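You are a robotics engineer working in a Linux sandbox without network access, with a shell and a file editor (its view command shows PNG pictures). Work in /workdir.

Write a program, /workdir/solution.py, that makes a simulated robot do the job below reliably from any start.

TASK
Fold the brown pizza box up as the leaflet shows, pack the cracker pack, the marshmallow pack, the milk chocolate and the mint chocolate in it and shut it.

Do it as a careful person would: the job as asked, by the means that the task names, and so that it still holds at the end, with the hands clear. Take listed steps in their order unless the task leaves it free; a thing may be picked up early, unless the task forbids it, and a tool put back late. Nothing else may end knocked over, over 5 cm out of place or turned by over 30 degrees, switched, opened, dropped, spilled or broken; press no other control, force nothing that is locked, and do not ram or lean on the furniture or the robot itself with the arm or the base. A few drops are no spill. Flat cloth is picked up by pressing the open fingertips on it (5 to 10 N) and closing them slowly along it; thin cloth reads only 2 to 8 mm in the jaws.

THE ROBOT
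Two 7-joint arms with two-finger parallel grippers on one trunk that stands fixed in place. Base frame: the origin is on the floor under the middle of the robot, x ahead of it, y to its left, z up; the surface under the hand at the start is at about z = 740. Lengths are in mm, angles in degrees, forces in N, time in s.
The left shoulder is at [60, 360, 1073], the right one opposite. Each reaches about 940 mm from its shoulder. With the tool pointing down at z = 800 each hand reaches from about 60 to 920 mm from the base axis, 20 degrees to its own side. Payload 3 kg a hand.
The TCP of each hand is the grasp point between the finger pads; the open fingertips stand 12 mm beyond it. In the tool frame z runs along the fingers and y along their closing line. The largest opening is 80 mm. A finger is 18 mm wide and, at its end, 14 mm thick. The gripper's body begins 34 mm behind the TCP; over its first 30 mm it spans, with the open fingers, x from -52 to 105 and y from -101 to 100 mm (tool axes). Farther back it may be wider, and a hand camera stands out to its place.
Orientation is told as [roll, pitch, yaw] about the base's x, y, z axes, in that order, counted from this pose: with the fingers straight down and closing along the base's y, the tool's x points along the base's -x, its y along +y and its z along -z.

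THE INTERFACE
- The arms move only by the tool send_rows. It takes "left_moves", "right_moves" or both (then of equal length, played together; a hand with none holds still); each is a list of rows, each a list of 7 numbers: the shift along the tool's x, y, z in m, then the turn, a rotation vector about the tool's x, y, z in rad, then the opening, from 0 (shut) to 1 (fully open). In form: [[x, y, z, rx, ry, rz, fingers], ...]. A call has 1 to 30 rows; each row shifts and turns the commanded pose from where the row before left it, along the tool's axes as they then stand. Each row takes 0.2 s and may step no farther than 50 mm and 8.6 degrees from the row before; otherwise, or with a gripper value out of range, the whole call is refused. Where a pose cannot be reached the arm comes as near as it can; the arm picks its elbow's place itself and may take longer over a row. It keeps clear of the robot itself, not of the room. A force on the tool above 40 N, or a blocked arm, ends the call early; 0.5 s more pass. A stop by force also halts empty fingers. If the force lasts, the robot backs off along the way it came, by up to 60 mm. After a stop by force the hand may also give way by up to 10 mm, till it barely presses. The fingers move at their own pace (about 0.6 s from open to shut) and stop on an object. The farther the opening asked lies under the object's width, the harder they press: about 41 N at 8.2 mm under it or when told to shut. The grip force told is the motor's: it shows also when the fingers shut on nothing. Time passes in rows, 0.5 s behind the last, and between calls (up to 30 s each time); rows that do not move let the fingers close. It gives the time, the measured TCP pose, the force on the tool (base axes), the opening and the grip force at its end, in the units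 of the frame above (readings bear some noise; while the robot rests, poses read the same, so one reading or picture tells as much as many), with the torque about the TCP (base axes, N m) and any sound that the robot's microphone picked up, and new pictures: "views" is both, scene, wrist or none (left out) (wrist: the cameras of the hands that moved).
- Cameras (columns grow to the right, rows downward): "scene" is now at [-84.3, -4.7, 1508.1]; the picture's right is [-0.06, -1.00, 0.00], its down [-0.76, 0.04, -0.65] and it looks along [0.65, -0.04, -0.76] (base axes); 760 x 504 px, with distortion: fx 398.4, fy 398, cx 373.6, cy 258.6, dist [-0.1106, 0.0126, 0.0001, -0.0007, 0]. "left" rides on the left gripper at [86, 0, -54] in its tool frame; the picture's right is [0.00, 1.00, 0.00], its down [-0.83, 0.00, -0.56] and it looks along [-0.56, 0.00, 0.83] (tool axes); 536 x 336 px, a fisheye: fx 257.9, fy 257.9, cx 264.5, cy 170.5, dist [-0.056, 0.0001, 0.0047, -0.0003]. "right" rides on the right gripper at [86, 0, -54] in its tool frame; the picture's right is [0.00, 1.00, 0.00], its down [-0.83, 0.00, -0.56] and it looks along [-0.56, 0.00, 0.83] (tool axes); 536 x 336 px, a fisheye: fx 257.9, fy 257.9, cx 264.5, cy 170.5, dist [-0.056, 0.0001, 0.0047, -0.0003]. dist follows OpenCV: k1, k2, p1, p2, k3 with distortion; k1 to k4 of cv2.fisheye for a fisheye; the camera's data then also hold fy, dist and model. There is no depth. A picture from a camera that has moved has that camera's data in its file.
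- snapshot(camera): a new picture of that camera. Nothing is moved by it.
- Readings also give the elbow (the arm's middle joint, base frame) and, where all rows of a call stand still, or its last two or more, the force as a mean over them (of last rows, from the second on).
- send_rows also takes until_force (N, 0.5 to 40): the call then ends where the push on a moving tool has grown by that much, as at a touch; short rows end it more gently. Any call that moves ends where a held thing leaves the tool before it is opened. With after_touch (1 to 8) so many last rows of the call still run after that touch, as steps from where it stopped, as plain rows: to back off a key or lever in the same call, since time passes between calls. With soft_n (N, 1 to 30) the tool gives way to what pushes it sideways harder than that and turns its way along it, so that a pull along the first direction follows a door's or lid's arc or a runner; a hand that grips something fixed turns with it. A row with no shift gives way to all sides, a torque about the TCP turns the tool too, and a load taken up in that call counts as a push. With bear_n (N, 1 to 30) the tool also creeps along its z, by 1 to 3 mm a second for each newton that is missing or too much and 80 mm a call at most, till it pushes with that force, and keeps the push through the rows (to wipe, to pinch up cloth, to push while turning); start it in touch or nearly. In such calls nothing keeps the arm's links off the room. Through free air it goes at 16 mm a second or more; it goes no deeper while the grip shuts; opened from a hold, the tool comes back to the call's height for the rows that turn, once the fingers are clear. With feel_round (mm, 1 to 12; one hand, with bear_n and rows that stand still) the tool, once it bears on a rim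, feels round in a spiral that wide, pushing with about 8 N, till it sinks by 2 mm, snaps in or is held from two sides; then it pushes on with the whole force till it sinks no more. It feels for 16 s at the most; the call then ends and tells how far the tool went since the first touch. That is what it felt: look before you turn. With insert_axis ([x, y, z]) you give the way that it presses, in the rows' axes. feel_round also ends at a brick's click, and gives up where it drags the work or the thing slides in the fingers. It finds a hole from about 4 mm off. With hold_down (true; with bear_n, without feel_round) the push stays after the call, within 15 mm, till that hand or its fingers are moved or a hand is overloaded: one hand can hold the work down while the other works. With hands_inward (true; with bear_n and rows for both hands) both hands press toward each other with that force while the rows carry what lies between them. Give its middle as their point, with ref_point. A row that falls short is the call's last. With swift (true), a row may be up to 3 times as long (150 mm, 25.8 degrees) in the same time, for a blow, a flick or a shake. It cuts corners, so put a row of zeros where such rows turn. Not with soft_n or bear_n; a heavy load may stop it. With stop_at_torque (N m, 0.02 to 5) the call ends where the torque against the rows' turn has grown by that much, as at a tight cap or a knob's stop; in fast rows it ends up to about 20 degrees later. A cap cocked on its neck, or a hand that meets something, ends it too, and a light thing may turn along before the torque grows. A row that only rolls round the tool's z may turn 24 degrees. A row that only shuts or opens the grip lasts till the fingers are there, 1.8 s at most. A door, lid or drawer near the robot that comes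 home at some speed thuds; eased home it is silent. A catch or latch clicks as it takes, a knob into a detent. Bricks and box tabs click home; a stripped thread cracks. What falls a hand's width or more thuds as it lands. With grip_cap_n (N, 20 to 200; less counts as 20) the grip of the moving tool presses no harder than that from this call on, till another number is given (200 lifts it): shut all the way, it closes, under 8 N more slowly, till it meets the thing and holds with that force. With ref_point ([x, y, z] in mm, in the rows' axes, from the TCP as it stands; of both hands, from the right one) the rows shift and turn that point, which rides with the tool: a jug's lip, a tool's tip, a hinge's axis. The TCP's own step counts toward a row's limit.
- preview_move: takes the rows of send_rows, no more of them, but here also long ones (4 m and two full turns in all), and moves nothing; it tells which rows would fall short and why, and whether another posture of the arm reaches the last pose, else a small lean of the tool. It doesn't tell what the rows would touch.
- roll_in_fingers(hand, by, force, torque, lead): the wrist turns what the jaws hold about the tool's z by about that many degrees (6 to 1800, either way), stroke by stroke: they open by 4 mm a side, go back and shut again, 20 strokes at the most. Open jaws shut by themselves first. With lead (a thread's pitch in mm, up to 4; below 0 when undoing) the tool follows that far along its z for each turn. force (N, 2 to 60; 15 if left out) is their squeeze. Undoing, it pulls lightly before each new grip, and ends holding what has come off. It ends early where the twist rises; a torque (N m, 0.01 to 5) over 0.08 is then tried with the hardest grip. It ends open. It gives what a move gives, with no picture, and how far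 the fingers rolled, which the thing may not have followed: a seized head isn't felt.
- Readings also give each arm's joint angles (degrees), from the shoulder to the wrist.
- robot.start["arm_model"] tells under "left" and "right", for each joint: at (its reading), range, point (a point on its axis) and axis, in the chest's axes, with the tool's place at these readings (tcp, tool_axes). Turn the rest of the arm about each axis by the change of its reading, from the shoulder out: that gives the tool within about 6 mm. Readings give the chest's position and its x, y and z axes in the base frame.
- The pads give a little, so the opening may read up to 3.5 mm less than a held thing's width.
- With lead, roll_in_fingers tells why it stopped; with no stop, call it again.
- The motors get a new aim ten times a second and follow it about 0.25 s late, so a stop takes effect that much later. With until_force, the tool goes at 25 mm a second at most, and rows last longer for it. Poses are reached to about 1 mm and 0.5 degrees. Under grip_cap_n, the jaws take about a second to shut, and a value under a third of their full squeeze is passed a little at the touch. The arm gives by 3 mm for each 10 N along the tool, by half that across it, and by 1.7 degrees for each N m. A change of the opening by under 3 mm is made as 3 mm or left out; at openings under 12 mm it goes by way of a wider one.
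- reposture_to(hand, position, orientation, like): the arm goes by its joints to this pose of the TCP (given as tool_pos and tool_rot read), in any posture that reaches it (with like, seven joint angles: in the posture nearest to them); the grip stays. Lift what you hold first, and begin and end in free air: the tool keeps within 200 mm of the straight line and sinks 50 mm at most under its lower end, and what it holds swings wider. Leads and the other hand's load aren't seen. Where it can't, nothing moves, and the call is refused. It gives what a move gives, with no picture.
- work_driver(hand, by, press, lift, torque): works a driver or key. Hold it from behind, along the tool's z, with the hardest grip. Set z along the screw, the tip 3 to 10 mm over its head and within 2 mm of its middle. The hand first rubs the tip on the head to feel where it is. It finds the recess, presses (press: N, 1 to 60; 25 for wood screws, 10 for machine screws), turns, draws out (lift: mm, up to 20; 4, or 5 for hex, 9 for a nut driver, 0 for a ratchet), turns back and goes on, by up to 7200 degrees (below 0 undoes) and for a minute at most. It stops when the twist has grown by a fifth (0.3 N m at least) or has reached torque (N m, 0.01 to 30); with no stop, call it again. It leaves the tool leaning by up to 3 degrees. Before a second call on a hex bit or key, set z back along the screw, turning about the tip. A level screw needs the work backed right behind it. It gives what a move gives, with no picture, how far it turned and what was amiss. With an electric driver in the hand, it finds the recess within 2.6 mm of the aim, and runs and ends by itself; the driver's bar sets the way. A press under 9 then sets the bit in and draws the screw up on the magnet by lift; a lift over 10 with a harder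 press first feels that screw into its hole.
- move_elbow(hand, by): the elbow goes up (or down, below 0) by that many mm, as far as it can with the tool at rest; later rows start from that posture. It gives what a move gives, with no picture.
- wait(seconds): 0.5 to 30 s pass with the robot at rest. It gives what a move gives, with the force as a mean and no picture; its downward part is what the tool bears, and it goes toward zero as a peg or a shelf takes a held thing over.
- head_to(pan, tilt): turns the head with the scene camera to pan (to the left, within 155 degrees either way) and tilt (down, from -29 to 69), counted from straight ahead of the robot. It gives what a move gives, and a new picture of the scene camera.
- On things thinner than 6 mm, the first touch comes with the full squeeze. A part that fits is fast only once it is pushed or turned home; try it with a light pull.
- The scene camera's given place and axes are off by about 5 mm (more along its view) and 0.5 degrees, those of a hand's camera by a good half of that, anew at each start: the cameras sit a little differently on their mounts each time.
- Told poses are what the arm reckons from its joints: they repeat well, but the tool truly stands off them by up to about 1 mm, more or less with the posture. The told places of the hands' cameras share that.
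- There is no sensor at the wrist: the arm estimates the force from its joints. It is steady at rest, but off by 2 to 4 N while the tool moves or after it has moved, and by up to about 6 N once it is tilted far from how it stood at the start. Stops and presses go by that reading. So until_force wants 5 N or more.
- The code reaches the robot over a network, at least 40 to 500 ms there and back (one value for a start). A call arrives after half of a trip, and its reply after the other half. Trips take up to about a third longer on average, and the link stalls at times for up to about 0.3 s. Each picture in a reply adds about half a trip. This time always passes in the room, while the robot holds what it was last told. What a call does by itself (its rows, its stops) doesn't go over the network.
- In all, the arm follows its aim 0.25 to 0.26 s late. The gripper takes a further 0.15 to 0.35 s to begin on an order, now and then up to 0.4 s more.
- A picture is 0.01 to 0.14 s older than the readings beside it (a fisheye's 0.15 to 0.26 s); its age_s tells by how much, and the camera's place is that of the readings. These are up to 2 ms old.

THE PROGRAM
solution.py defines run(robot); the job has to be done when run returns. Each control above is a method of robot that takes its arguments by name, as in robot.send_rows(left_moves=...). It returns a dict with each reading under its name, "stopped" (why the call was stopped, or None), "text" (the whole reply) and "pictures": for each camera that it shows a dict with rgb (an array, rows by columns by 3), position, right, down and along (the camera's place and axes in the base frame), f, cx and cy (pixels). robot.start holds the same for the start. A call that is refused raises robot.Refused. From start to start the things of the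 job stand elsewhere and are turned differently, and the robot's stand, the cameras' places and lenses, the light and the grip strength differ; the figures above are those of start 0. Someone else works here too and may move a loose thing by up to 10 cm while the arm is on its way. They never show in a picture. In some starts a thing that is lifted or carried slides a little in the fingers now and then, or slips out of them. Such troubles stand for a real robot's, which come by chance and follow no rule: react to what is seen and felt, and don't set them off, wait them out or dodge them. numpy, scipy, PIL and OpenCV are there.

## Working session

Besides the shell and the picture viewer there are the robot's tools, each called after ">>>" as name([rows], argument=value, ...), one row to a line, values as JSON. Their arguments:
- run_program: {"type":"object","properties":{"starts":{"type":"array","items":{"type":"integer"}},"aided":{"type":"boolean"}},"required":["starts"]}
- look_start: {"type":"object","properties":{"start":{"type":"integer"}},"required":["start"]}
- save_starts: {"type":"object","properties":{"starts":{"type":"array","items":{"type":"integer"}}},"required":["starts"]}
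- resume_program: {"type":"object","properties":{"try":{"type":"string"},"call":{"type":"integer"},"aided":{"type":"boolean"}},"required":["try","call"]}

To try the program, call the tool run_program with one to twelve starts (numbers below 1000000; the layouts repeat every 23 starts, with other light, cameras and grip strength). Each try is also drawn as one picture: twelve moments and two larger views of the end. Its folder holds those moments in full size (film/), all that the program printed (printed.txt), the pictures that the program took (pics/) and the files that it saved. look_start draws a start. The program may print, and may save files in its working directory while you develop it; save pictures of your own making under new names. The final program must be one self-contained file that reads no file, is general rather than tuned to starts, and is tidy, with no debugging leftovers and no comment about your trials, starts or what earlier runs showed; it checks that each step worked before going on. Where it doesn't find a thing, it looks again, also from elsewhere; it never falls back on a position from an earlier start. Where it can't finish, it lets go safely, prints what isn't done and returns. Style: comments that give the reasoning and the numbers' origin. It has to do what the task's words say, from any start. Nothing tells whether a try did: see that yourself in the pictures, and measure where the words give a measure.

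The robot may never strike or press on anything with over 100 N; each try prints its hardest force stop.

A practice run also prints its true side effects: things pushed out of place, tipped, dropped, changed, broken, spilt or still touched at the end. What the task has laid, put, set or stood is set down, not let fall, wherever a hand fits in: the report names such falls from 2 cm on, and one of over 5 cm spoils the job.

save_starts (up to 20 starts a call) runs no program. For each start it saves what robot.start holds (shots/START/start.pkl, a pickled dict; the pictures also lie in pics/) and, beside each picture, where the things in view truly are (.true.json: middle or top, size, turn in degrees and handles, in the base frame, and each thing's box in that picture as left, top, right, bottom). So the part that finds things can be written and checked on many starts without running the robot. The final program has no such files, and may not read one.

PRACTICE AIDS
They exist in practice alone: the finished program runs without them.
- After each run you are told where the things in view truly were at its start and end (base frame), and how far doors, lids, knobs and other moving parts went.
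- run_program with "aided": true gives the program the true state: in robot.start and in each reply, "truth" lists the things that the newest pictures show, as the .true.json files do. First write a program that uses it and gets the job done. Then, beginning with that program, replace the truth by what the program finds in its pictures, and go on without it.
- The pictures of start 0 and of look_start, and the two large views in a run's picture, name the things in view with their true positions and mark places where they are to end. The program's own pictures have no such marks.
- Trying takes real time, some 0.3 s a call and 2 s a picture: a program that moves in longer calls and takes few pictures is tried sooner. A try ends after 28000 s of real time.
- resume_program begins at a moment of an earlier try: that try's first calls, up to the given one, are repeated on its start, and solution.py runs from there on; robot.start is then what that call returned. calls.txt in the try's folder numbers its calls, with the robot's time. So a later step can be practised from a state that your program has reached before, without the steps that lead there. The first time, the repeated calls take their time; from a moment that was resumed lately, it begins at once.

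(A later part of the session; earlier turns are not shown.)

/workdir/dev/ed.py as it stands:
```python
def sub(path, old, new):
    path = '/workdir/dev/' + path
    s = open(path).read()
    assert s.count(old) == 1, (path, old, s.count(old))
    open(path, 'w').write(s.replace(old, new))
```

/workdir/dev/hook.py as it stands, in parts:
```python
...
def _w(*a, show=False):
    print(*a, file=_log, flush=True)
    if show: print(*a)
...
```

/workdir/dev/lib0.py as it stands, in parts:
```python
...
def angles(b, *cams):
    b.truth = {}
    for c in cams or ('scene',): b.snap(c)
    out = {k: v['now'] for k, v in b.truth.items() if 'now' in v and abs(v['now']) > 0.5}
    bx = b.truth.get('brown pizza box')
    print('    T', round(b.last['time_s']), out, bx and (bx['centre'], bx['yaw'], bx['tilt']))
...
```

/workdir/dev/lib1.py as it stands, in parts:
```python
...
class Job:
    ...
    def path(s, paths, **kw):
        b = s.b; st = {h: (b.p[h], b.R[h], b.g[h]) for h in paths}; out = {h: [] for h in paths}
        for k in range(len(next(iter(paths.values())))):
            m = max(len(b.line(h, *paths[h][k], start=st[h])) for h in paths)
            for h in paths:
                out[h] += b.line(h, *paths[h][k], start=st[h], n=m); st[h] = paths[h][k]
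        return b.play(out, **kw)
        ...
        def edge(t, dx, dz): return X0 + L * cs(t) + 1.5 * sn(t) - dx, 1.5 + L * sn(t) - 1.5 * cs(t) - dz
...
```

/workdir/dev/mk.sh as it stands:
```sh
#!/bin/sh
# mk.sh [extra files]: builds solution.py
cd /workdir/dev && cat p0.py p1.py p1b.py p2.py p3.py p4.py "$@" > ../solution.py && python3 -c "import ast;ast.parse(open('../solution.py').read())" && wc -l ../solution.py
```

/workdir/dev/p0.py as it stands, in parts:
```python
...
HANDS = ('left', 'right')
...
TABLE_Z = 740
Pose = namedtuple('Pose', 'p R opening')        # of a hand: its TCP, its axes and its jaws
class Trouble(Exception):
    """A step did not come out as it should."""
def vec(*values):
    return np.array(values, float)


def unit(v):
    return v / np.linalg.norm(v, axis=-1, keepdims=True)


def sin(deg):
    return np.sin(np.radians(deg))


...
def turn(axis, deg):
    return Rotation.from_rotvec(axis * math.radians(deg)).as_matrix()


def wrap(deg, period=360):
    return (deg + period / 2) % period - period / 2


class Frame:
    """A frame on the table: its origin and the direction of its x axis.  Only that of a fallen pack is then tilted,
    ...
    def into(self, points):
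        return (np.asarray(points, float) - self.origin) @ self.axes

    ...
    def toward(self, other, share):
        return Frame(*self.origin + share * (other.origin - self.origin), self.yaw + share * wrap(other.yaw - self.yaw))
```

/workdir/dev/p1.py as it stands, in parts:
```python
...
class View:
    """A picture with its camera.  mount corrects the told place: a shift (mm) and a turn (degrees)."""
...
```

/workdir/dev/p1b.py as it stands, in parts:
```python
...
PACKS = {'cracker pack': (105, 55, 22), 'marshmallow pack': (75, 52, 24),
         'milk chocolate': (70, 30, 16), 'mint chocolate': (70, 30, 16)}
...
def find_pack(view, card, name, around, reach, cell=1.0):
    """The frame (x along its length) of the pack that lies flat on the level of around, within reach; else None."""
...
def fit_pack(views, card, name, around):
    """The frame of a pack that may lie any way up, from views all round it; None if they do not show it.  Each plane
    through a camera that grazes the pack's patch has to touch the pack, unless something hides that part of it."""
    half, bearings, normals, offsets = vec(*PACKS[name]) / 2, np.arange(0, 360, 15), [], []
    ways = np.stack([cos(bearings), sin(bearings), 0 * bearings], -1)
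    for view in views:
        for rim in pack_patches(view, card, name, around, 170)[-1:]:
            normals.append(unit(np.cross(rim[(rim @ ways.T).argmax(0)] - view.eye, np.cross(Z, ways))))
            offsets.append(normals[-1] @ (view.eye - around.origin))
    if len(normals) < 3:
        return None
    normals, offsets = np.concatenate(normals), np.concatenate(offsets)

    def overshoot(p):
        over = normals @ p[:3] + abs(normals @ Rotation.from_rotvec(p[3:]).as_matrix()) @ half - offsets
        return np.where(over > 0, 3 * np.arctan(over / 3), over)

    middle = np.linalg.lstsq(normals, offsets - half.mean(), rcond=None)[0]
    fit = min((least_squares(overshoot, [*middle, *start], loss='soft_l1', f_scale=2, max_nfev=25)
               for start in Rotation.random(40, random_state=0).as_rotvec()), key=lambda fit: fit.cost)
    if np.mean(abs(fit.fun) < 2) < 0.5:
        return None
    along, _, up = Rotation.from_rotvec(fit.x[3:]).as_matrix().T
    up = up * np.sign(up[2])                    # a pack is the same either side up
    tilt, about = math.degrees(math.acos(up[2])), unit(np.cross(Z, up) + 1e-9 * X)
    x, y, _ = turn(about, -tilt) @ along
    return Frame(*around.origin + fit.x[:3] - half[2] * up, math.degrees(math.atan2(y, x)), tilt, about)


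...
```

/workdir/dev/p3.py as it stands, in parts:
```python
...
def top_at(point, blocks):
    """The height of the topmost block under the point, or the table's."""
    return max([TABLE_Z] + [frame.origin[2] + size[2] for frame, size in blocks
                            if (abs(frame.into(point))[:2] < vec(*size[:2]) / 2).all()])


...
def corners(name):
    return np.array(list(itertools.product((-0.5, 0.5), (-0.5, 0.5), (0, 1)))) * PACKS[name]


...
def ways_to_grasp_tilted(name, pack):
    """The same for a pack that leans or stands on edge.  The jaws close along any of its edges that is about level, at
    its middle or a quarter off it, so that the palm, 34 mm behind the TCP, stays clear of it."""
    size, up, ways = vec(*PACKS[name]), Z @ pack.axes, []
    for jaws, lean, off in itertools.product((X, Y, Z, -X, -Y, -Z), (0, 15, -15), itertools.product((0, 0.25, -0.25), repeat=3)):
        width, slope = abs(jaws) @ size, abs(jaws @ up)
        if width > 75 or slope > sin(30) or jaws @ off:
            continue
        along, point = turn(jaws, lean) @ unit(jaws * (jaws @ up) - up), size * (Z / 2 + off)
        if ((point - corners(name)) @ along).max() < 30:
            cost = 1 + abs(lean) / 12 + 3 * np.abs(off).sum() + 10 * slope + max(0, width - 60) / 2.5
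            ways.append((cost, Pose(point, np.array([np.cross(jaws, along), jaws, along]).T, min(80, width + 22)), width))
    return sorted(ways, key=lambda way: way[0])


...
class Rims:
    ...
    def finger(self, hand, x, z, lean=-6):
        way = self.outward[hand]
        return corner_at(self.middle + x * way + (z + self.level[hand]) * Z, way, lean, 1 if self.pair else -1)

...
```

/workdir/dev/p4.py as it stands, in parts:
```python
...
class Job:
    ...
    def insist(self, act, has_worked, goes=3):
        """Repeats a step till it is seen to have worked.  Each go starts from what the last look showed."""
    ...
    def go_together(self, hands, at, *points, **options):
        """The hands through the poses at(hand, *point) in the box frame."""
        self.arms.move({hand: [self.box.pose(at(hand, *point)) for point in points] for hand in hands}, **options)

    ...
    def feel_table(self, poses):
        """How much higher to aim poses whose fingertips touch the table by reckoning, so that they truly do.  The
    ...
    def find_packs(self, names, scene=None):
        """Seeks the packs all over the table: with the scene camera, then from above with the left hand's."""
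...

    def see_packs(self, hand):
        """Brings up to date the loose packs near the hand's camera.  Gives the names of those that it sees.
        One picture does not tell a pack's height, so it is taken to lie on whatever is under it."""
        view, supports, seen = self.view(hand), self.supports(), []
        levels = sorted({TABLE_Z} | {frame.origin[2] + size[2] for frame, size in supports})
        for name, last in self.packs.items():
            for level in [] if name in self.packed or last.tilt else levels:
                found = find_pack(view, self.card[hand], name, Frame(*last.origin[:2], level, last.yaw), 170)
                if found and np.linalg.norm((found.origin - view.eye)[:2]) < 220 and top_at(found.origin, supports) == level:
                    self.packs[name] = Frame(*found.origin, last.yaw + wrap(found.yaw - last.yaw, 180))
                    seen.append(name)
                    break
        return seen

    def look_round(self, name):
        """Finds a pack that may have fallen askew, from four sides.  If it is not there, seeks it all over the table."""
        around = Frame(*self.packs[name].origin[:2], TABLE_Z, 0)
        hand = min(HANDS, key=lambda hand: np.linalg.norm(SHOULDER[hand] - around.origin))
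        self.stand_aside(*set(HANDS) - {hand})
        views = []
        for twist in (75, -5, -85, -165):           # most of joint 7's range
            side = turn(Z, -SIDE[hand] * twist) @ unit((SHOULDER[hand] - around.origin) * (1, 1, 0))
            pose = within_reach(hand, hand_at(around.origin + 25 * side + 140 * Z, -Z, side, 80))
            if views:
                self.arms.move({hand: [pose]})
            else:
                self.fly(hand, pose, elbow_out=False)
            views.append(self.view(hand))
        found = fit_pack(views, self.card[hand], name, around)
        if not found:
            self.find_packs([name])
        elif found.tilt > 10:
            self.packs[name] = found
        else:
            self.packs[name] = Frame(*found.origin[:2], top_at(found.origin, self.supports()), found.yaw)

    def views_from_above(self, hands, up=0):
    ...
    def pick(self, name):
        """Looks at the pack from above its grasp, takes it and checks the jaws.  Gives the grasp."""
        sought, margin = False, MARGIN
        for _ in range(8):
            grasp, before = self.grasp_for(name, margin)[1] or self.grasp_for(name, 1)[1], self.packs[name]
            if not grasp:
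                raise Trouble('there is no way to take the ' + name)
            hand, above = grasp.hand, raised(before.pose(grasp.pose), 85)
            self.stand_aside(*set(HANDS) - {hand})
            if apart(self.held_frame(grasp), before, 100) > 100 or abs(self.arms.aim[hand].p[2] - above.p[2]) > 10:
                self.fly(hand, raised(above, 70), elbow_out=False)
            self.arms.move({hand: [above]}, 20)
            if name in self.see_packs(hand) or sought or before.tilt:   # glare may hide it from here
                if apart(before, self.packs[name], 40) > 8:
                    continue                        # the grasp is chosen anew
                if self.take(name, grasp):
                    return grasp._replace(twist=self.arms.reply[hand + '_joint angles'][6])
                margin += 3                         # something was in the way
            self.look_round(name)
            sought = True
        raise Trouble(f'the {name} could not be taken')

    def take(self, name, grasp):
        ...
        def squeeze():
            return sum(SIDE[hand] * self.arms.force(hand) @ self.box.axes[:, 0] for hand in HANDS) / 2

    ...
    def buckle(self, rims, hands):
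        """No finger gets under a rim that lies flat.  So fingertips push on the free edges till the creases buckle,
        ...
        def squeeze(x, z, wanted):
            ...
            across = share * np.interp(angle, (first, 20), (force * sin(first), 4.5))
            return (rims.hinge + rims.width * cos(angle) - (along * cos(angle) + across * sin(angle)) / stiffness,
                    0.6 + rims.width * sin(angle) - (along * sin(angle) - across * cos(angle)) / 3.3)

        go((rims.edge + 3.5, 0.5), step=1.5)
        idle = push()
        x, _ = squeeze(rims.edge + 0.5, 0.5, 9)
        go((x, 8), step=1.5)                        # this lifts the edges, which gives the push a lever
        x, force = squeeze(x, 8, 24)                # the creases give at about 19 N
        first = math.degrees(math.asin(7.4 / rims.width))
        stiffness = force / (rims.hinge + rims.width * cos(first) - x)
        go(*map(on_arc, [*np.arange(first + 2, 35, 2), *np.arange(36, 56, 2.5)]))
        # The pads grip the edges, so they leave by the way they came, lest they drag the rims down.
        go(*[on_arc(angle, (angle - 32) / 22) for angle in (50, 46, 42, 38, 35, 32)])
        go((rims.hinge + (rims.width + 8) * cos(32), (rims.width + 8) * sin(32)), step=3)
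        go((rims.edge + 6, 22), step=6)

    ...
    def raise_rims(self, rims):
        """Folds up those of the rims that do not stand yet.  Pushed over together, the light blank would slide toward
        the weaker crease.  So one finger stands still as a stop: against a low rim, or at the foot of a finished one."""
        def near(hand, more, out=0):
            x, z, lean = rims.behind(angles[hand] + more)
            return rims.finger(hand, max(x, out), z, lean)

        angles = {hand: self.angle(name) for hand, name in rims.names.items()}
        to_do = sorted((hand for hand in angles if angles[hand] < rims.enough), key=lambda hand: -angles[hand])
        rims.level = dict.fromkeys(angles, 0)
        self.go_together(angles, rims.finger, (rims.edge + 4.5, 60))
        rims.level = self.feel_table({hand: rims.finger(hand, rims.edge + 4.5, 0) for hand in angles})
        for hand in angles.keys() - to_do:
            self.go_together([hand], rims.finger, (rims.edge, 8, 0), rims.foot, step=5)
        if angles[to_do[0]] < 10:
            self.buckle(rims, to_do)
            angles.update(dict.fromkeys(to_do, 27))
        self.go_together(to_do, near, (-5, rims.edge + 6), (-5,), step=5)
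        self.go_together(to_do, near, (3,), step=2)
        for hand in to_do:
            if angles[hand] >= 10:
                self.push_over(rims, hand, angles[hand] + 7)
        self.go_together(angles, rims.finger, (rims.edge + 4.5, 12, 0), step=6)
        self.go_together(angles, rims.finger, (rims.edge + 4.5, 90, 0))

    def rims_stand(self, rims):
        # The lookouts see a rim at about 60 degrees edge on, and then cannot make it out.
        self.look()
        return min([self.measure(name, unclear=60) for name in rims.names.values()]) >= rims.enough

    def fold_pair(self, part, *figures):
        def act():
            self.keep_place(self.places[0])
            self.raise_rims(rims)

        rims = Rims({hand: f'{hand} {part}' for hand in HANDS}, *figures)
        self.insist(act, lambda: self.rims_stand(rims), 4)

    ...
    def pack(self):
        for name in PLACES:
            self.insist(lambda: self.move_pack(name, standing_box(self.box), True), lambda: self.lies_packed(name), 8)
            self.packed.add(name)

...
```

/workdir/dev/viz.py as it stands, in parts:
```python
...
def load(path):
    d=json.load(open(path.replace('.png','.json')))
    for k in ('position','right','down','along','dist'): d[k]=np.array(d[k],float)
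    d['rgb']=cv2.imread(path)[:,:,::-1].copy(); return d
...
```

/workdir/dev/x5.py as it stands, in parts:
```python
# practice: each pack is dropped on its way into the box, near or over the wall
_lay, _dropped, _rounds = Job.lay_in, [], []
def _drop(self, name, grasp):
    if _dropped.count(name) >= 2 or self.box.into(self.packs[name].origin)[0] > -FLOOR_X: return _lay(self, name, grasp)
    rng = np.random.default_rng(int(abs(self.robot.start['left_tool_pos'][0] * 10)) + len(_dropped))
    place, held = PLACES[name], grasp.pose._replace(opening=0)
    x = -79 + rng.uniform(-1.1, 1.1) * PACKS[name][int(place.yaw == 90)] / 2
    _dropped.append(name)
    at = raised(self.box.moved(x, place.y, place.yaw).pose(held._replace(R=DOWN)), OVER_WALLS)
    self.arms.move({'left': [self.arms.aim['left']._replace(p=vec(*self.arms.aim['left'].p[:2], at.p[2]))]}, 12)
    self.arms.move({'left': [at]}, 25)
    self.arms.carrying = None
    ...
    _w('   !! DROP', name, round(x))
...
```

```bash
cd /workdir; python3 - <<'E'
import glob,re
# for each run: the line that ends the arc in the wings' (and sides') buckle: heights and forces, and the force before
for part in ('fold_sides','fold_wings','fold_flap'):
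  print(part)
  for d in sorted(glob.glob('runs/0[56]*_start*')):
    try: L=open(d+'/log.txt').read().split('\n')
    except: continue
    try: i=[k for k,l in enumerate(L) if '>> '+part in l][0]
    except: continue
    seg=[l for l in L[i:i+60] if re.match(r'\d+ t',l)]
    for k,l in enumerate(seg):
        m=re.search(r' (L\d+R\d+|R\d+) ',l)
        if m and int(re.findall(r'\d+',m[1])[0])>=17 and k>5:
            f=lambda l: re.findall(r'\[(-?\d+), (-?\d+), (-?\d+)\] F\[(-?\d+), (-?\d+), (-?\d+)\]',l)
            a,b=f(seg[k-1]),f(l)
            ax=1 if part=='fold_flap' else 0
            print(d[5:], 'pre', [(int(x[ax]),int(x[2]),int(x[3+ax])) for x in a], 'end', [(int(x[ax]),int(x[2]),int(x[3+ax]),int(x[5])) for x in b]) if part=='fold_wings' else None
            break
E
```

```text
fold_sides
fold_wings
051_start17 pre [(-120, 18, -24), (123, 20, 23)] end [(-102, 46, -12, 9), (105, 48, 12, 9)]
051_start4 pre [(-121, 20, -22), (122, 20, 22)] end [(-104, 48, -9, 7), (105, 48, 12, 8)]
055_start1 pre [(-119, 20, -23), (123, 19, 23)] end [(-102, 47, -10, 8), (105, 48, 13, 9)]
055_start11 pre [(-120, 19, -22), (122, 21, 23)] end [(-102, 46, -8, 5), (104, 49, 11, 10)]
055_start14 pre [(-120, 19, -24), (122, 19, 22)] end [(-101, 49, -12, 12), (103, 48, 12, 12)]
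055_start21 pre [(-121, 19, -23), (123, 22, 24)] end [(-102, 48, -11, 10), (104, 49, 11, 10)]
057_start48 pre [(-122, 19, -24), (120, 20, 24)] end [(-103, 46, -9, 6), (102, 48, 14, 12)]
057_start49 pre [(-121, 19, -25), (122, 20, 24)] end [(-103, 47, -12, 8), (104, 48, 12, 12)]
057_start53 pre [(-121, 21, -22), (121, 20, 24)] end [(-102, 49, -9, 8), (104, 48, 12, 13)]
057_start55 pre [(-121, 20, -22), (121, 20, 23)] end [(-103, 51, -11, 12), (103, 45, 9, 4)]
057_start62 pre [(-121, 20, -25), (121, 22, 22)] end [(-103, 48, -14, 8), (103, 48, 10, 7)]
057_start65 pre [(-121, 20, -23), (121, 20, 24)] end [(-103, 48, -11, 12), (102, 46, 10, 5)]
057_start68 pre [(-120, 21, -24), (121, 21, 24)] end [(-103, 48, -8, 7), (103, 48, 11, 7)]
058_start31 pre [(-120, 19, -23), (123, 21, 23)] end [(-102, 48, -12, 9), (104, 49, 12, 10)]
058_start33 pre [(-121, 19, -25), (121, 20, 25)] end [(-102, 49, -11, 9), (103, 48, 14, 13)]
058_start35 pre [(-122, 19, -24), (122, 20, 22)] end [(-104, 49, -13, 12), (104, 47, 14, 10)]
058_start36 pre [(-121, 20, -23), (122, 19, 24)] end [(-103, 48, -14, 10), (104, 47, 14, 11)]
058_start38 pre [(-122, 19, -22), (123, 20, 22)] end [(-104, 46, -12, 6), (105, 48, 15, 8)]
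058_start41 pre [(-122, 18, -25), (121, 20, 24)] end [(-102, 45, -8, 4), (103, 48, 12, 11)]
058_start43 pre [(-121, 21, -24), (121, 20, 21)] end [(-103, 49, -11, 8), (104, 47, 10, 11)]
058_start74 pre [(-122, 19, -23), (121, 20, 24)] end [(-103, 46, -11, 3), (103, 48, 14, 9)]
059_start38 pre [(-122, 19, -23), (122, 21, 24)] end [(-104, 46, -11, 6), (104, 49, 13, 8)]
059_start51 pre [(-121, 20, -23), (122, 20, 22)] end [(-103, 48, -14, 11), (104, 48, 12, 12)]
059_start57 pre [(-120, 19, -23), (123, 20, 21)] end [(-103, 47, -10, 9), (107, 47, 13, 10)]
059_start62 pre [(-121, 20, -23), (121, 20, 22)] end [(-105, 48, -12, 9), (103, 48, 12, 11)]
060_start38 pre [(-122, 19, -24), (121, 20, 25)] end [(-103, 47, -10, 5), (103, 49, 16, 10)]
060_start51 pre [(-121, 20, -25), (122, 19, 23)] end [(-104, 48, -13, 10), (106, 47, 14, 13)]
060_start57 pre [(-121, 19, -23), (121, 20, 23)] end [(-103, 47, -11, 8), (104, 49, 12, 9)]
060_start62 pre [(-121, 19, -23), (121, 19, 22)] end [(-104, 47, -15, 11), (104, 47, 13, 9)]
061_start100 pre [(-120, 19, -25), (123, 22, 24)] end [(-103, 48, -12, 9), (104, 49, 11, 10)]
061_start101 pre [(-121, 20, -24), (121, 21, 23)] end [(-103, 48, -14, 9), (103, 48, 12, 11)]
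061_start102 pre [(-121, 18, -23), (121, 20, 22)] end [(-102, 46, -11, 6), (104, 48, 14, 11)]
061_start103 pre [(-121, 19, -23), (121, 20, 22)] end [(-102, 47, -10, 9), (104, 48, 13, 10)]
061_start104 pre [(-122, 19, -24), (120, 21, 22)] end [(-105, 47, -14, 8), (101, 49, 11, 10)]
061_start105 pre [(-122, 18, -24), (121, 21, 24)] end [(-104, 47, -14, 7), (104, 48, 12, 12)]
061_start106 pre [(-121, 19, -22), (122, 19, 21)] end [(-102, 46, -9, 7), (105, 47, 14, 11)]
061_start107 pre [(-120, 19, -22), (122, 20, 21)] end [(-104, 46, -12, 5), (105, 49, 12, 9)]
062_start102 pre [(-119, 19, -24), (124, 20, 24)] end [(-102, 48, -12, 7), (105, 48, 11, 12)]
062_start105 pre [(-120, 19, -23), (123, 20, 21)] end [(-103, 47, -13, 8), (105, 48, 12, 10)]
062_start107 pre [(-120, 19, -23), (122, 21, 21)] end [(-104, 47, -10, 5), (105, 48, 11, 9)]
062_start108 pre [(-121, 20, -24), (122, 21, 24)] end [(-103, 47, -10, 7), (104, 48, 14, 10)]
063_start102 pre [(-121, 19, -22), (121, 20, 25)] end [(-103, 48, -12, 8), (103, 48, 13, 12)]
063_start105 pre [(-120, 21, -24), (122, 20, 23)] end [(-102, 49, -12, 6), (103, 48, 12, 12)]
063_start107 pre [(-121, 20, -22), (122, 20, 21)] end [(-98, 54, -5, 16), (105, 43, 11, 0)]
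063_start108 pre [(-120, 17, -25), (123, 21, 25)] end [(-102, 45, -11, 8), (103, 49, 13, 13)]
fold_flap
```

```bash
cd /workdir; awk '/DROP milk/{f=1} f' runs/063_start102/log.txt | cut -c1-220 | head -70; python3 - <<'E'
import glob,re
out=[]
for d in sorted(glob.glob('runs/06*_start*')):
    try: L=open(d+'/log.txt').read().split('\n')
    except: continue
    for part in ('fold_sides','fold_flap'):
        try: i=[k for k,l in enumerate(L) if '>> '+part in l][0]
        except: continue
        i+=[k for k,l in enumerate(L[i:]) if '>> buckle' in l][0]
        seg=[l for l in L[i:i+30] if re.match(r'\d+ t',l)]
        for k,l in enumerate(seg):
            m=re.search(r' (L\d+R\d+|R\d+) ',l)
            if m and int(re.findall(r'\d+',m[1])[0])>=19 and k>3:
                f=lambda l: re.findall(r'\[(-?\d+), (-?\d+), (-?\d+)\] F\[(-?\d+), (-?\d+), (-?\d+)\]',l)
                ax=1 if part=='fold_flap' else 0
                out.append((part,d[5:],[int(x[3+ax]) for x in f(seg[k-1])])); break
for p in ('fold_sides','fold_flap'): print(p,[o[2] for o in out if o[0]==p])
E
```

```text
   !! DROP milk chocolate -110
      MOVED milk chocolate [496, -15, 812] [496, -13, 771] since 463 tilt 48
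464 t872 L4 | [-111, 45, 81] F[-2, 2, -2] o42.5 | [278, 13, 300] F[-2, 2, 2] o79.7 
465 t873 L3 | [-111, 45, 81] F[-2, 2, -2] o49.3 | [278, 13, 300] F[-2, 2, 2] o79.7 
466 t875 L4 | [-111, 45, 126] F[3, 0, 0] o49.3 | [278, 13, 300] F[-2, 2, 2] o79.7 
467 t876 L1 | [-110, 45, 166] F[1, 0, -2] o79.9 | [278, 13, 300] F[-2, 2, 2] o79.7 
      >> look_round milk chocolate
468 t879 reposture_to left | [-521, 27, 300] F[0, 0, -1] o79.9 | [278, 13, 300] F[-1, 1, 2] o79.7 [-6, -21, 0, 146, 0, 56, -5] 
469 t882 reposture_to right | [-522, 27, 300] F[0, 0, -1] o79.9 | [-125, 25, 152] F[0, 1, 0] o79.7 [42, 16, 0, 127, 0, 37, 77] 
470 snapshot right
471 t884 R10 | [-522, 27, 300] F[0, 0, -2] o79.9 | [-93, 26, 152] F[-1, 1, 0] o79.7 
472 snapshot right
473 t887 R10 | [-521, 27, 300] F[0, 0, -2] o79.9 | [-89, 58, 152] F[-1, 2, 0] o79.7 
474 snapshot right
475 t890 R10 | [-521, 27, 300] F[0, 0, -1] o79.9 | [-119, 68, 151] F[0, 0, 2] o79.7 
476 snapshot right
      FIT milk chocolate ([-111, 46, 28], 'yaw', 1, 'tilt', 49) true ([-108, 45, 31], 0, 48)
    >> lies_packed milk chocolate
      >> look
477 t892 R1 | [-521, 27, 300] F[0, 0, -1] o79.9 | [-118, 68, 160] F[0, 1, 2] o79.7 
478 t896 reposture_to right | [-521, 27, 300] F[0, 0, -2] o79.9 | [279, 13, 300] F[-1, 0, 2] o79.7 [-6, -22, 0, 146, 0, 55, -6] 
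479 t899 L10 | [-132, 39, 233] F[1, 1, 0] o79.9 | [278, 13, 300] F[0, 1, 2] o79.7 
480 t902 reposture_to left | [-130, 40, 232] F[0, 0, -1] o79.9 | [278, 13, 300] F[0, 0, 1] o79.7 [-34, 34, 78, 121, -40, 58, -23] 
481 snapshot left
        >> locate
481 t902 ['pack'] box [451, -122, -89] err [-1.2, -0.3, -0.9] share [0.78] true {'right side': 89, 'right back ear': 84, 'left side': 89, 'left back ear': 86, 'front wall': 89, 'wall top': 84, 'inner wall': 95, 'left fro
    >> move_pack milk chocolate
      >> pick milk chocolate
482 t906 reposture_to left | [-100, 47, 197] F[0, 0, -2] o79.9 | [278, 15, 300] F[0, -1, 1] o79.7 [40, 15, 1, 120, -1, 45, -47] 
483 t908 L4 | [-99, 48, 126] F[0, 0, 0] o52.0 | [278, 14, 300] F[0, -1, 1] o79.7 
        >> see_packs left
484 snapshot left
       cracker pack [498, -122, -90] err [-0.2, -0.2, -0.5] z 754.0
       marshmallow pack [425, -115, 1] err [0.2, -1.5, 0.3] z 755.0
       milk chocolate [497, -16, -89] err [3.8, -0.8, -0.5] z 771.0
       mint chocolate [527, 124, 47] err [-0.2, -2.0, -1.2] z 748.0
        >> take milk chocolate
485 t909 L2 | [-100, 47, 101] F[0, 0, 1] o52.0 | [278, 14, 300] F[0, -1, 1] o79.7 
486 t912 L12 | [-99, 47, 42] F[-1, -1, 1] o52.0 | [278, 14, 300] F[0, 0, 1] o79.7 
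487 t914 L1 | [-99, 47, 42] F[-1, -1, 1] o29.7 | [278, 14, 300] F[0, 0, 1] o79.7 
      >> tip_level milk chocolate
      MOVED milk chocolate [497, -12, 771] [496, -7, 844] since 487 tilt 13
488 t917 L11 | [-99, 47, 106] F[-1, 3, -2] o29.7 | [278, 14, 300] F[0, 0, 1] o79.7 
      >> lay_aside milk chocolate
489 t919 L1 | [-99, 47, 111] F[-2, 2, -2] o29.7 | [278, 14, 300] F[0, 0, 1] o79.7 
      MOVED milk chocolate [497, -8, 849] [436, 67, 764] since 489 tilt 13
490 t921 L6 | [-174, -12, 26] F[0, 2, -1] o29.7 | [278, 14, 300] F[0, 0, 1] o79.7 
491 t922 L1 | [-174, -12, 26] F[0, 2, -1] o29.7 | [278, 14, 300] F[0, 0, 1] o79.7 
492 t923 L2 | [-174, -12, 22] F[-1, 2, -1] o29.7 | [278, 14, 300] F[0, 0, 1] o79.7 
      MOVED milk chocolate [436, 66, 759] [436, 65, 748] since 492 tilt 0
493 t924 L3 | [-174, -12, 21] F[-1, 2, -1] o36.7 | [278, 14, 300] F[0, 0, 1] o79.7 
494 t926 L4 | [-149, -12, 58] F[-2, 2, -2] o36.7 | [278, 14, 300] F[0, 0, 1] o79.7 
495 t928 L1 | [-149, -12, 98] F[-1, 1, -2] o79.6 | [278, 14, 300] F[-1, 0, 1] o79.7 
      >> see_packs left
496 snapshot left
       cracker pack [498, -122, -90] err [0.8, -0.2, -0.5] z 754.0
       marshmallow pack [425, -115, 1] err [0.2, -1.5, 0.3] z 755.0
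       milk chocolate [436, 70, -89] err [5.0, -0.1, 0.5] z 748.0
       mint chocolate [527, 125, 47] err [-1.2, -3.0, -1.2] z 748.0
      >> look_round milk chocolate
497 t929 L2 | [-149, -12, 160] F[-1, 3, -2] o79.6 | [278, 15, 300] F[-1, 0, 1] o79.7 
498 t932 reposture_to left | [-177, -32, 152] F[1, -1, -2] o79.6 | [278, 14, 300] F[0, -1, 1] o79.7 [44, 5, -3, 143, 1, 32, 78] 
499 snapshot left
500 t935 L11 | [-210, -31, 152] F[1, 1, -1] o79.6 | [278, 14, 300] F[1, -1, 1] o79.7 
501 snapshot left
502 t938 L10 | [-213, 1, 152] F[-1, -1, 0] o79.6 | [278, 14, 300] F[0, -1, 1] o79.7 
503 snapshot left
504 t941 L10 | [-183, 11, 152] F[0, 1, 0] o79.6 | [278, 14, 300] F[0, -1, 1] o79.7 
505 snapshot left
      FIT milk chocolate ([-189, -12, 9], 'yaw', 3, 'tilt', 33) true ([-187, -13, 8], 1, 0)
fold_sides [[-24, 25], [-23, 23], [-22, 23], [-23, 22], [-25, 24], [-25, 22], [-22, 22], [-23, 23], [-25, 23], [-23, 22], [-25, 24], [-23, 23], [-23, 22], [-22, 22], [-22, 23], [-23, 23], [-25, 24], [-24, 24], [-23, 22], [-22, 23]]
fold_flap [[-18, 26], [-20, 23], [-20, 23], [-20, 21], [-20, 20], [-18, 22], [-20, 25], [-21, 26], [-20, 24], [-18, 23], [-19, 23], [-18, 24], [-17, 22], [-20, 26], [-19, 23], [-20, 25], [-17, 21], [-19, 26], [-21, 25]]
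```

```bash
cd /workdir; cat > /tmp/f.py <<'E'
import sys, time, glob, pickle; sys.path.insert(0,'/workdir')
src=''.join(open(f'/workdir/dev/{p}.py').read() for p in 'p0 p1 p1b p2 p3 p4'.split()); exec(src)
for d in sorted(glob.glob('/workdir/runs/06[3-9]*/fits.pkl')):
    for F in pickle.load(open(d,'rb')):
        views=[View(n,p,F['mounts'][n]) for n,p in F['pics']]
        around=Frame(*F['around'],0); name=F['name']; t=F['truth']; box=Frame(*F['box'])
        f=fit_pack(views,F['card'],name,around)
        c=f and f.out((0,0,PACKS[name][2]/2))
        lvl=743 if abs(box.into(vec(*t['centre']))[0])<79 else 740
        fl=[find_pack(v,F['card'],name,Frame(*around.origin[:2],lvl,0),170) for v in views]
        o=np.array([x.origin for x in fl if x]).reshape(-1,3)
        print(d[14:27],name[:5],'true tilt',t['tilt'],'z',t['centre'][2]-740,'| fit',f and (np.round(c-t['centre']),round(f.tilt),'low',round(f.out(corners(name))[:,2].min()-740)),'| flat n',len(o),len(o) and np.round(np.ptp(o,axis=0)[:2]))
E
python3 /tmp/f.py
```

```text
063_start102/ crack true tilt 30 z 36.0 | fit (array([-1., -0., -4.]), 31, 'low', -5) | flat n 0 0
063_start102/ crack true tilt 0 z 11.0 | fit (array([ 0.,  0., -5.]), 1, 'low', -6) | flat n 4 [4. 4.]
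063_start102/ crack true tilt 51 z 48.0 | fit (array([ 0.,  1., -5.]), 53, 'low', -5) | flat n 0 0
063_start102/ crack true tilt 0 z 11.0 | fit (array([-1.,  1., -5.]), 2, 'low', -7) | flat n 4 [4. 3.]
063_start102/ marsh true tilt 90 z 26.0 | fit (array([ 1.,  1., -4.]), 87, 'low', -5) | flat n 0 0
063_start102/ marsh true tilt 0 z 15.0 | fit (array([ 1.,  1., -3.]), 1, 'low', 0) | flat n 4 [1. 1.]
063_start102/ milk  true tilt 48 z 31.0 | fit (array([ 1.,  3., -3.]), 49, 'low', -4) | flat n 0 0
063_start102/ milk  true tilt 0 z 8.0 | fit (array([0., 1., 1.]), 33, 'low', -6) | flat n 4 [1. 2.]
063_start105/ crack true tilt 1 z 60.0 | fit (array([-1., -0., -1.]), 4, 'low', 46) | flat n 0 0
063_start105/ crack true tilt 1 z 60.0 | fit (array([ 0., -1., -1.]), 3, 'low', 46) | flat n 0 0
063_start105/ marsh true tilt 90 z 29.0 | fit (array([ 2., -1., -1.]), 89, 'low', 2) | flat n 0 0
063_start108/ crack true tilt 33 z 41.0 | fit (array([ 2., -1., -2.]), 34, 'low', -1) | flat n 0 0
```

```bash
cd /workdir/dev; cp p4.py p4_063.py; python3 - <<'E'
from ed import sub
sub('p4.py','''    def see_packs(self, hand):
        """Brings up to date the loose packs near the hand's camera.  Gives the names of those that it sees.
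        One picture does not tell a pack's height, so it is taken to lie on whatever is under it."""
        view, supports, seen = self.view(hand), self.supports(), []
        levels = sorted({TABLE_Z} | {frame.origin[2] + size[2] for frame, size in supports})
        for name, last in self.packs.items():
            for level in [] if name in self.packed or last.tilt else levels:
                found = find_pack(view, self.card[hand], name, Frame(*last.origin[:2], level, last.yaw), 170)
                if found and np.linalg.norm((found.origin - view.eye)[:2]) < 220 and top_at(found.origin, supports) == level:
                    self.packs[name] = Frame(*found.origin, last.yaw + wrap(found.yaw - last.yaw, 180))
                    seen.append(name)
                    break
        return seen
''','''    def flat_in(self, view, name):
        """The frame of a pack that lies flat near the camera, or None.  One picture does not tell a pack's height,
        so it is taken to lie on whatever is under it."""
        last, supports = self.packs[name], self.supports()
        for level in sorted({TABLE_Z} | {frame.origin[2] + size[2] for frame, size in supports}):
            found = find_pack(view, self.card[view.name], name, Frame(*last.origin[:2], level, last.yaw), 170)
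            if found and np.linalg.norm((found.origin - view.eye)[:2]) < 220 and top_at(found.origin, supports) == level:
                return Frame(*found.origin, last.yaw + wrap(found.yaw - last.yaw, 180))
        return None

    def see_packs(self, hand):
        """Brings up to date the loose packs that lie flat near the hand's camera.  Gives those that it sees."""
        view = self.view(hand)
        loose = [name for name, last in self.packs.items() if name not in self.packed and not last.tilt]
        seen = {name: found for name in loose if (found := self.flat_in(view, name))}
        self.packs.update(seen)
        return seen
''')
sub('p4.py','''        found = fit_pack(views, self.card[hand], name, around)
        if not found:
            self.find_packs([name])
        elif found.tilt > 10:
            self.packs[name] = found
        else:
            self.packs[name] = Frame(*found.origin[:2], top_at(found.origin, self.supports()), found.yaw)
''','''        flat = list(filter(None, (self.flat_in(view, name) for view in views)))
        found = flat[0].toward(flat[2], 0.5) if len(flat) > 2 else fit_pack(views, self.card[hand], name, around)
        if not found:
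            return self.find_packs([name])
        level = top_at(found.origin, self.supports())
        askew = found.tilt > 10 or found.origin[2] > level + 10
        self.packs[name] = found if askew else Frame(*found.origin[:2], level, found.yaw)
''')
sub('p4.py','''            if not grasp:
                raise Trouble('there is no way to take the ' + name)
            hand, above''','''            if not grasp:
                break
            hand, above''')
sub('p4.py','''            self.look_round(name)
            sought = True
        raise Trouble(f'the {name} could not be taken')''','''            self.look_round(name)
            sought = True
        self.look_round(name)
        raise Trouble(f'the {name} could not be taken')''')
sub('p1b.py','''    return Frame(*around.origin + fit.x[:3] - half[2] * up, math.degrees(math.atan2(y, x)), tilt, about)''',
'''    # The patches lack the pack's shaded foot, which puts the fit 1 to 5 mm low.
    return Frame(*around.origin + fit.x[:3] + 3 * Z - half[2] * up, math.degrees(math.atan2(y, x)), tilt, about)''')
sub('p3.py','''    """The same for a pack that leans or stands on edge.  The jaws close along any of its edges that is about level, at
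    its middle or a quarter off it, so that the palm, 34 mm behind the TCP, stays clear of it."""
    size, up, ways = vec(*PACKS[name]), Z @ pack.axes, []
    for jaws, lean, off in itertools.product((X, Y, Z, -X, -Y, -Z), (0, 15, -15), itertools.product((0, 0.25, -0.25), repeat=3)):
        width, slope = abs(jaws) @ size, abs(jaws @ up)
        if width > 75 or slope > sin(30) or jaws @ off:
            continue
        along, point = turn(jaws, lean) @ unit(jaws * (jaws @ up) - up), size * (Z / 2 + off)
        if ((point - corners(name)) @ along).max() < 30:
            cost = 1 + abs(lean) / 12 + 3 * np.abs(off).sum() + 10 * slope + max(0, width - 60) / 2.5
            ways.append((cost, Pose(point, np.array([np.cross(jaws, along), jaws, along]).T, min(80, width + 22)), width))
    return sorted(ways, key=lambda way: way[0])''','''    """The same for a pack that leans or stands on edge.  The jaws close along any of its edges that is about level, at
    its middle or off it, so that the palm, 34 mm behind the TCP, stays clear of it."""
    size, up, ways = vec(*PACKS[name]), Z @ pack.axes, []
    for jaws, lean, play, *off in itertools.product(
            (X, Y, Z, -X, -Y, -Z), (0, 15, -15, 35, -35), (22, 12), *[(0, 0.25, -0.25, 0.42, -0.42)] * 3):
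        width, slope = abs(jaws) @ size, abs(jaws @ up)
        if width > 75 or slope > sin(30) or jaws @ off:
            continue
        along, point = turn(jaws, lean) @ unit(jaws * (jaws @ up) - up), size * (Z / 2 + off)
        if ((point - corners(name)) @ along).max() < 30:
            cost = abs(lean) / 12 + 3 * np.abs(off).sum() + 10 * slope + max(0, width - 60) / 2.5 + 30 / play
            ways.append((cost, Pose(point, np.array([np.cross(jaws, along), jaws, along]).T, min(80, width + play)), width))
    return sorted(ways, key=lambda way: way[0])''')
sub('p4.py','''        for hand in angles.keys() - to_do:
            self.go_together([hand], rims.finger, (rims.edge, 8, 0), rims.foot, step=5)
        if angles[to_do[0]] < 10:
            self.buckle(rims, to_do)
            angles.update(dict.fromkeys(to_do, 27))
        self.go_together(to_do''','''        free = angles.keys() - to_do
        if angles[to_do[0]] < 10:
            # One rim alone would not buckle but tilt the blank, so a free hand presses that down with about 20 N.
            over = (rims.edge + 4.5, 70), (40, 70, -10), (40, 10, -10)
            self.go_together(free, rims.finger, *over)
            self.go_together(free, rims.finger, (40, -6, -10), step=3)
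            self.buckle(rims, to_do)
            angles.update(dict.fromkeys(to_do, 27))
            self.go_together(free, rims.finger, *over[::-1], (rims.edge + 4.5, 20))
        self.go_together(free, rims.finger, (rims.edge, 8, 0), rims.foot, step=5)
        self.go_together(to_do''')
sub('p4.py','''x, force = squeeze(x, 8, 24) ''','''x, force = squeeze(x, 8, 25) ''')
E
grep -n "^RIM\|^WALL\|^LID_X\|RIM =" p1.py; sed -n 1,30p p1.py
cat > x6.py <<'E'
# practice: the first go at a pair of rims folds only one of them, so that the other has to be done alone
_rr, _once = Job.raise_rims, set()
def _one(self, rims):
    key = tuple(rims.names.values())
    if key in _once or not rims.pair: return _rr(self, rims)
    _once.add(key)
    hand = HANDS[(int(abs(self.robot.start['left_tool_pos'][0] * 10)) + len(_once)) % 2]; other = HANDS[hand == 'left']
    print('ONE', hand, end='; '); _w('   !! ONE', hand)
    rims.level = dict.fromkeys(HANDS, 0)
    self.go_together(HANDS, rims.finger, (rims.edge + 4.5, 60))
    rims.level = self.feel_table({h: rims.finger(h, rims.edge + 4.5, 0) for h in HANDS})
    over = (rims.edge + 4.5, 70), (40, 70, -10), (40, 10, -10)
    self.go_together([other], rims.finger, *over)
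    self.go_together([other], rims.finger, (40, -6, -10), step=3)
    self.buckle(rims, [hand])
    self.go_together([other], rims.finger, *over[::-1], (rims.edge + 4.5, 8))
    self.go_together(HANDS, rims.finger, (rims.edge + 4.5, 90, 0))
Job.raise_rims = _one
E
cd ..; python3 /tmp/t.py; python3 /tmp/f.py;  python3 dev/dryjob.py layouts | tail -5; dev/mk.sh hook.py x5.py x6.py
```

```text
9:BACK, LID, LID_X, RIM = 49, 159, 74.5, 40     # back wall, lid length and half width, wings' and flap's width

# ---------------------------------------------------------------------------------------------------
# The blank.  All figures were measured on rectified pictures of it.  The card is 3 mm thick and folds
# about its middle plane.
# ---------------------------------------------------------------------------------------------------
HALF = 1.5
FLOOR_X, FLOOR_Y, WALL = 79, 84, 47.5
TIP_Y = -184                        # free edge of the inner wall, between its two tabs
BACK, LID, LID_X, RIM = 49, 159, 74.5, 40     # back wall, lid length and half width, wings' and flap's width
LID_Y, FLAP_Y = FLOOR_Y + BACK, FLOOR_Y + BACK + LID


def both_sides(half):
    return half + [(-x, y) for x, y in half[::-1]]


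def make_panels():
    """name: (kind of fold, parent, point on the crease, direction away from the parent, convex outline)"""
    panels = {
        'floor': (None, None, (0, 0), Y, both_sides([(79, -84), (79, 84)])),
        'front': ('front', 'floor', (0, -84), -Y, both_sides([(79.5, -131.5), (79.5, -84)])),
        'top': ('top', 'front', (0, -131.5), -Y, both_sides([(77, -138.5), (77, -131.5)])),
        'inner': ('inner', 'top', (0, -138.5), -Y, both_sides([(75, TIP_Y), (75, -138.5)])),
        'back': ('back', 'floor', (0, 84), Y, both_sides([(79.5, 84), (79.5, LID_Y)])),
        'lid': ('lid', 'back', (0, LID_Y), Y, both_sides([(LID_X, LID_Y), (LID_X, FLAP_Y)])),
        'flap': ('flap', 'lid', (0, FLAP_Y), Y, both_sides([(69, FLAP_Y), (58, FLAP_Y + RIM)]))}
    wing = [(7, 0), (9, 10), (17, 20), (30, 31), (51, 40), (137, 40), (152, 0)]
    for hand, k in SIDE.items():
        def mirrored(outline):
            return [(k * x, y) for x, y in outline]
marshmallow pack -81 90 margin 4 8.2 ('left', np.float64(75.0), array([-99., -26.,  26.]), array([ 0.,  0., -1.])) 0.09
marshmallow pack -77 90 margin 1 inf None 0.31
cracker pack -100 45 margin 4 2.7 ('left', np.float64(55.0), array([-77.,  45.,  75.]), array([-0.,  0., -1.])) 0.04
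cracker pack -58 45 margin 4 2.7 ('left', np.float64(55.0), array([-81.,  45.,  77.]), array([ 0.,  0., -1.])) 0.04
cracker pack -82 90 margin 4 2.2 ('left', np.float64(22.0), array([-93.,  45.,  78.]), array([-0., -0., -1.])) 0.05
milk chocolate -90 65 margin 4 3.5 ('left', np.float64(30.0), array([-96.,  45.,  55.]), array([ 0.,  0., -1.])) 0.06
mint chocolate -81 90 margin 4 7.5 ('left', np.float64(70.0), array([-96., -26.,  22.]), array([ 0.,  0., -1.])) 0.1
063_start102/ crack true tilt 30 z 36.0 | fit (array([-1., -0., -1.]), 31, 'low', -2) | flat n 0 0
063_start102/ crack true tilt 0 z 11.0 | fit (array([ 0.,  0., -2.]), 1, 'low', -3) | flat n 4 [4. 4.]
063_start102/ crack true tilt 51 z 48.0 | fit (array([ 0.,  1., -2.]), 53, 'low', -2) | flat n 0 0
063_start102/ crack true tilt 0 z 11.0 | fit (array([-1.,  1., -2.]), 2, 'low', -4) | flat n 4 [4. 3.]
063_start102/ marsh true tilt 90 z 26.0 | fit (array([ 1.,  1., -1.]), 87, 'low', -2) | flat n 0 0
063_start102/ marsh true tilt 0 z 15.0 | fit (array([1., 1., 0.]), 1, 'low', 3) | flat n 4 [1. 1.]
063_start102/ milk  true tilt 48 z 31.0 | fit (array([1., 3., 0.]), 49, 'low', -1) | flat n 0 0
063_start102/ milk  true tilt 0 z 8.0 | fit (array([0., 1., 4.]), 33, 'low', -3) | flat n 4 [1. 2.]
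063_start105/ crack true tilt 1 z 60.0 | fit (array([-1., -0.,  2.]), 4, 'low', 49) | flat n 0 0
063_start105/ crack true tilt 1 z 60.0 | fit (array([ 0., -1.,  2.]), 3, 'low', 49) | flat n 0 0
063_start105/ marsh true tilt 90 z 29.0 | fit (array([ 2., -1.,  2.]), 89, 'low', 5) | flat n 0 0
063_start108/ crack true tilt 33 z 41.0 | fit (array([ 2., -1.,  1.]), 34, 'low', 2) | flat n 0 0
2025 ../solution.pyTraceback (most recent call last):
  File "/workdir/dev/dryjob.py", line 55, in <module>
    for n in [int(a) for a in sys.argv[1:] if a[0]!='-'] or range(23): sim(n)
              ~~~^^^
ValueError: invalid literal for int() with base 10: 'layouts'
```

```bash
cd /workdir/dev; python3 - <<'E'
from ed import sub
sub('p4.py','''        self.insist(act, lambda: self.rims_stand(rims), 4)''','''        self.insist(act, lambda: self.rims_stand(rims), 5)''')
E
cd ..; time python3 dev/dryjob.py 0 5 | tail -5; dev/mk.sh hook.py x5.py x6.py
```

```text
0 t722 mar/l0>(604,174) min/l0>(692,238) cra/l1>(812,222) [turn_ears g15 e0 23l4] [turn_ears g15 e0 17r4] [clamp g157 e0 2l6] [raise_back g73 e0 2l6] [>lower_lid g172 e0 2l6] [lower_lid g73 e4 0l6]
5 t749 mar/l0>(764,110) cra/r5>(620,174) min/l2>(724,230) mil/l3>(652,78) [turn_ears g15 e0 39l4] [turn_ears g15 e0 18r4] [lower_lid g73 e0 0l6] [tuck_flap g95 e280 0l6]
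2025 ../solution.py
real	0m28.560s
user	0m27.727s
sys	0m1.032s
```

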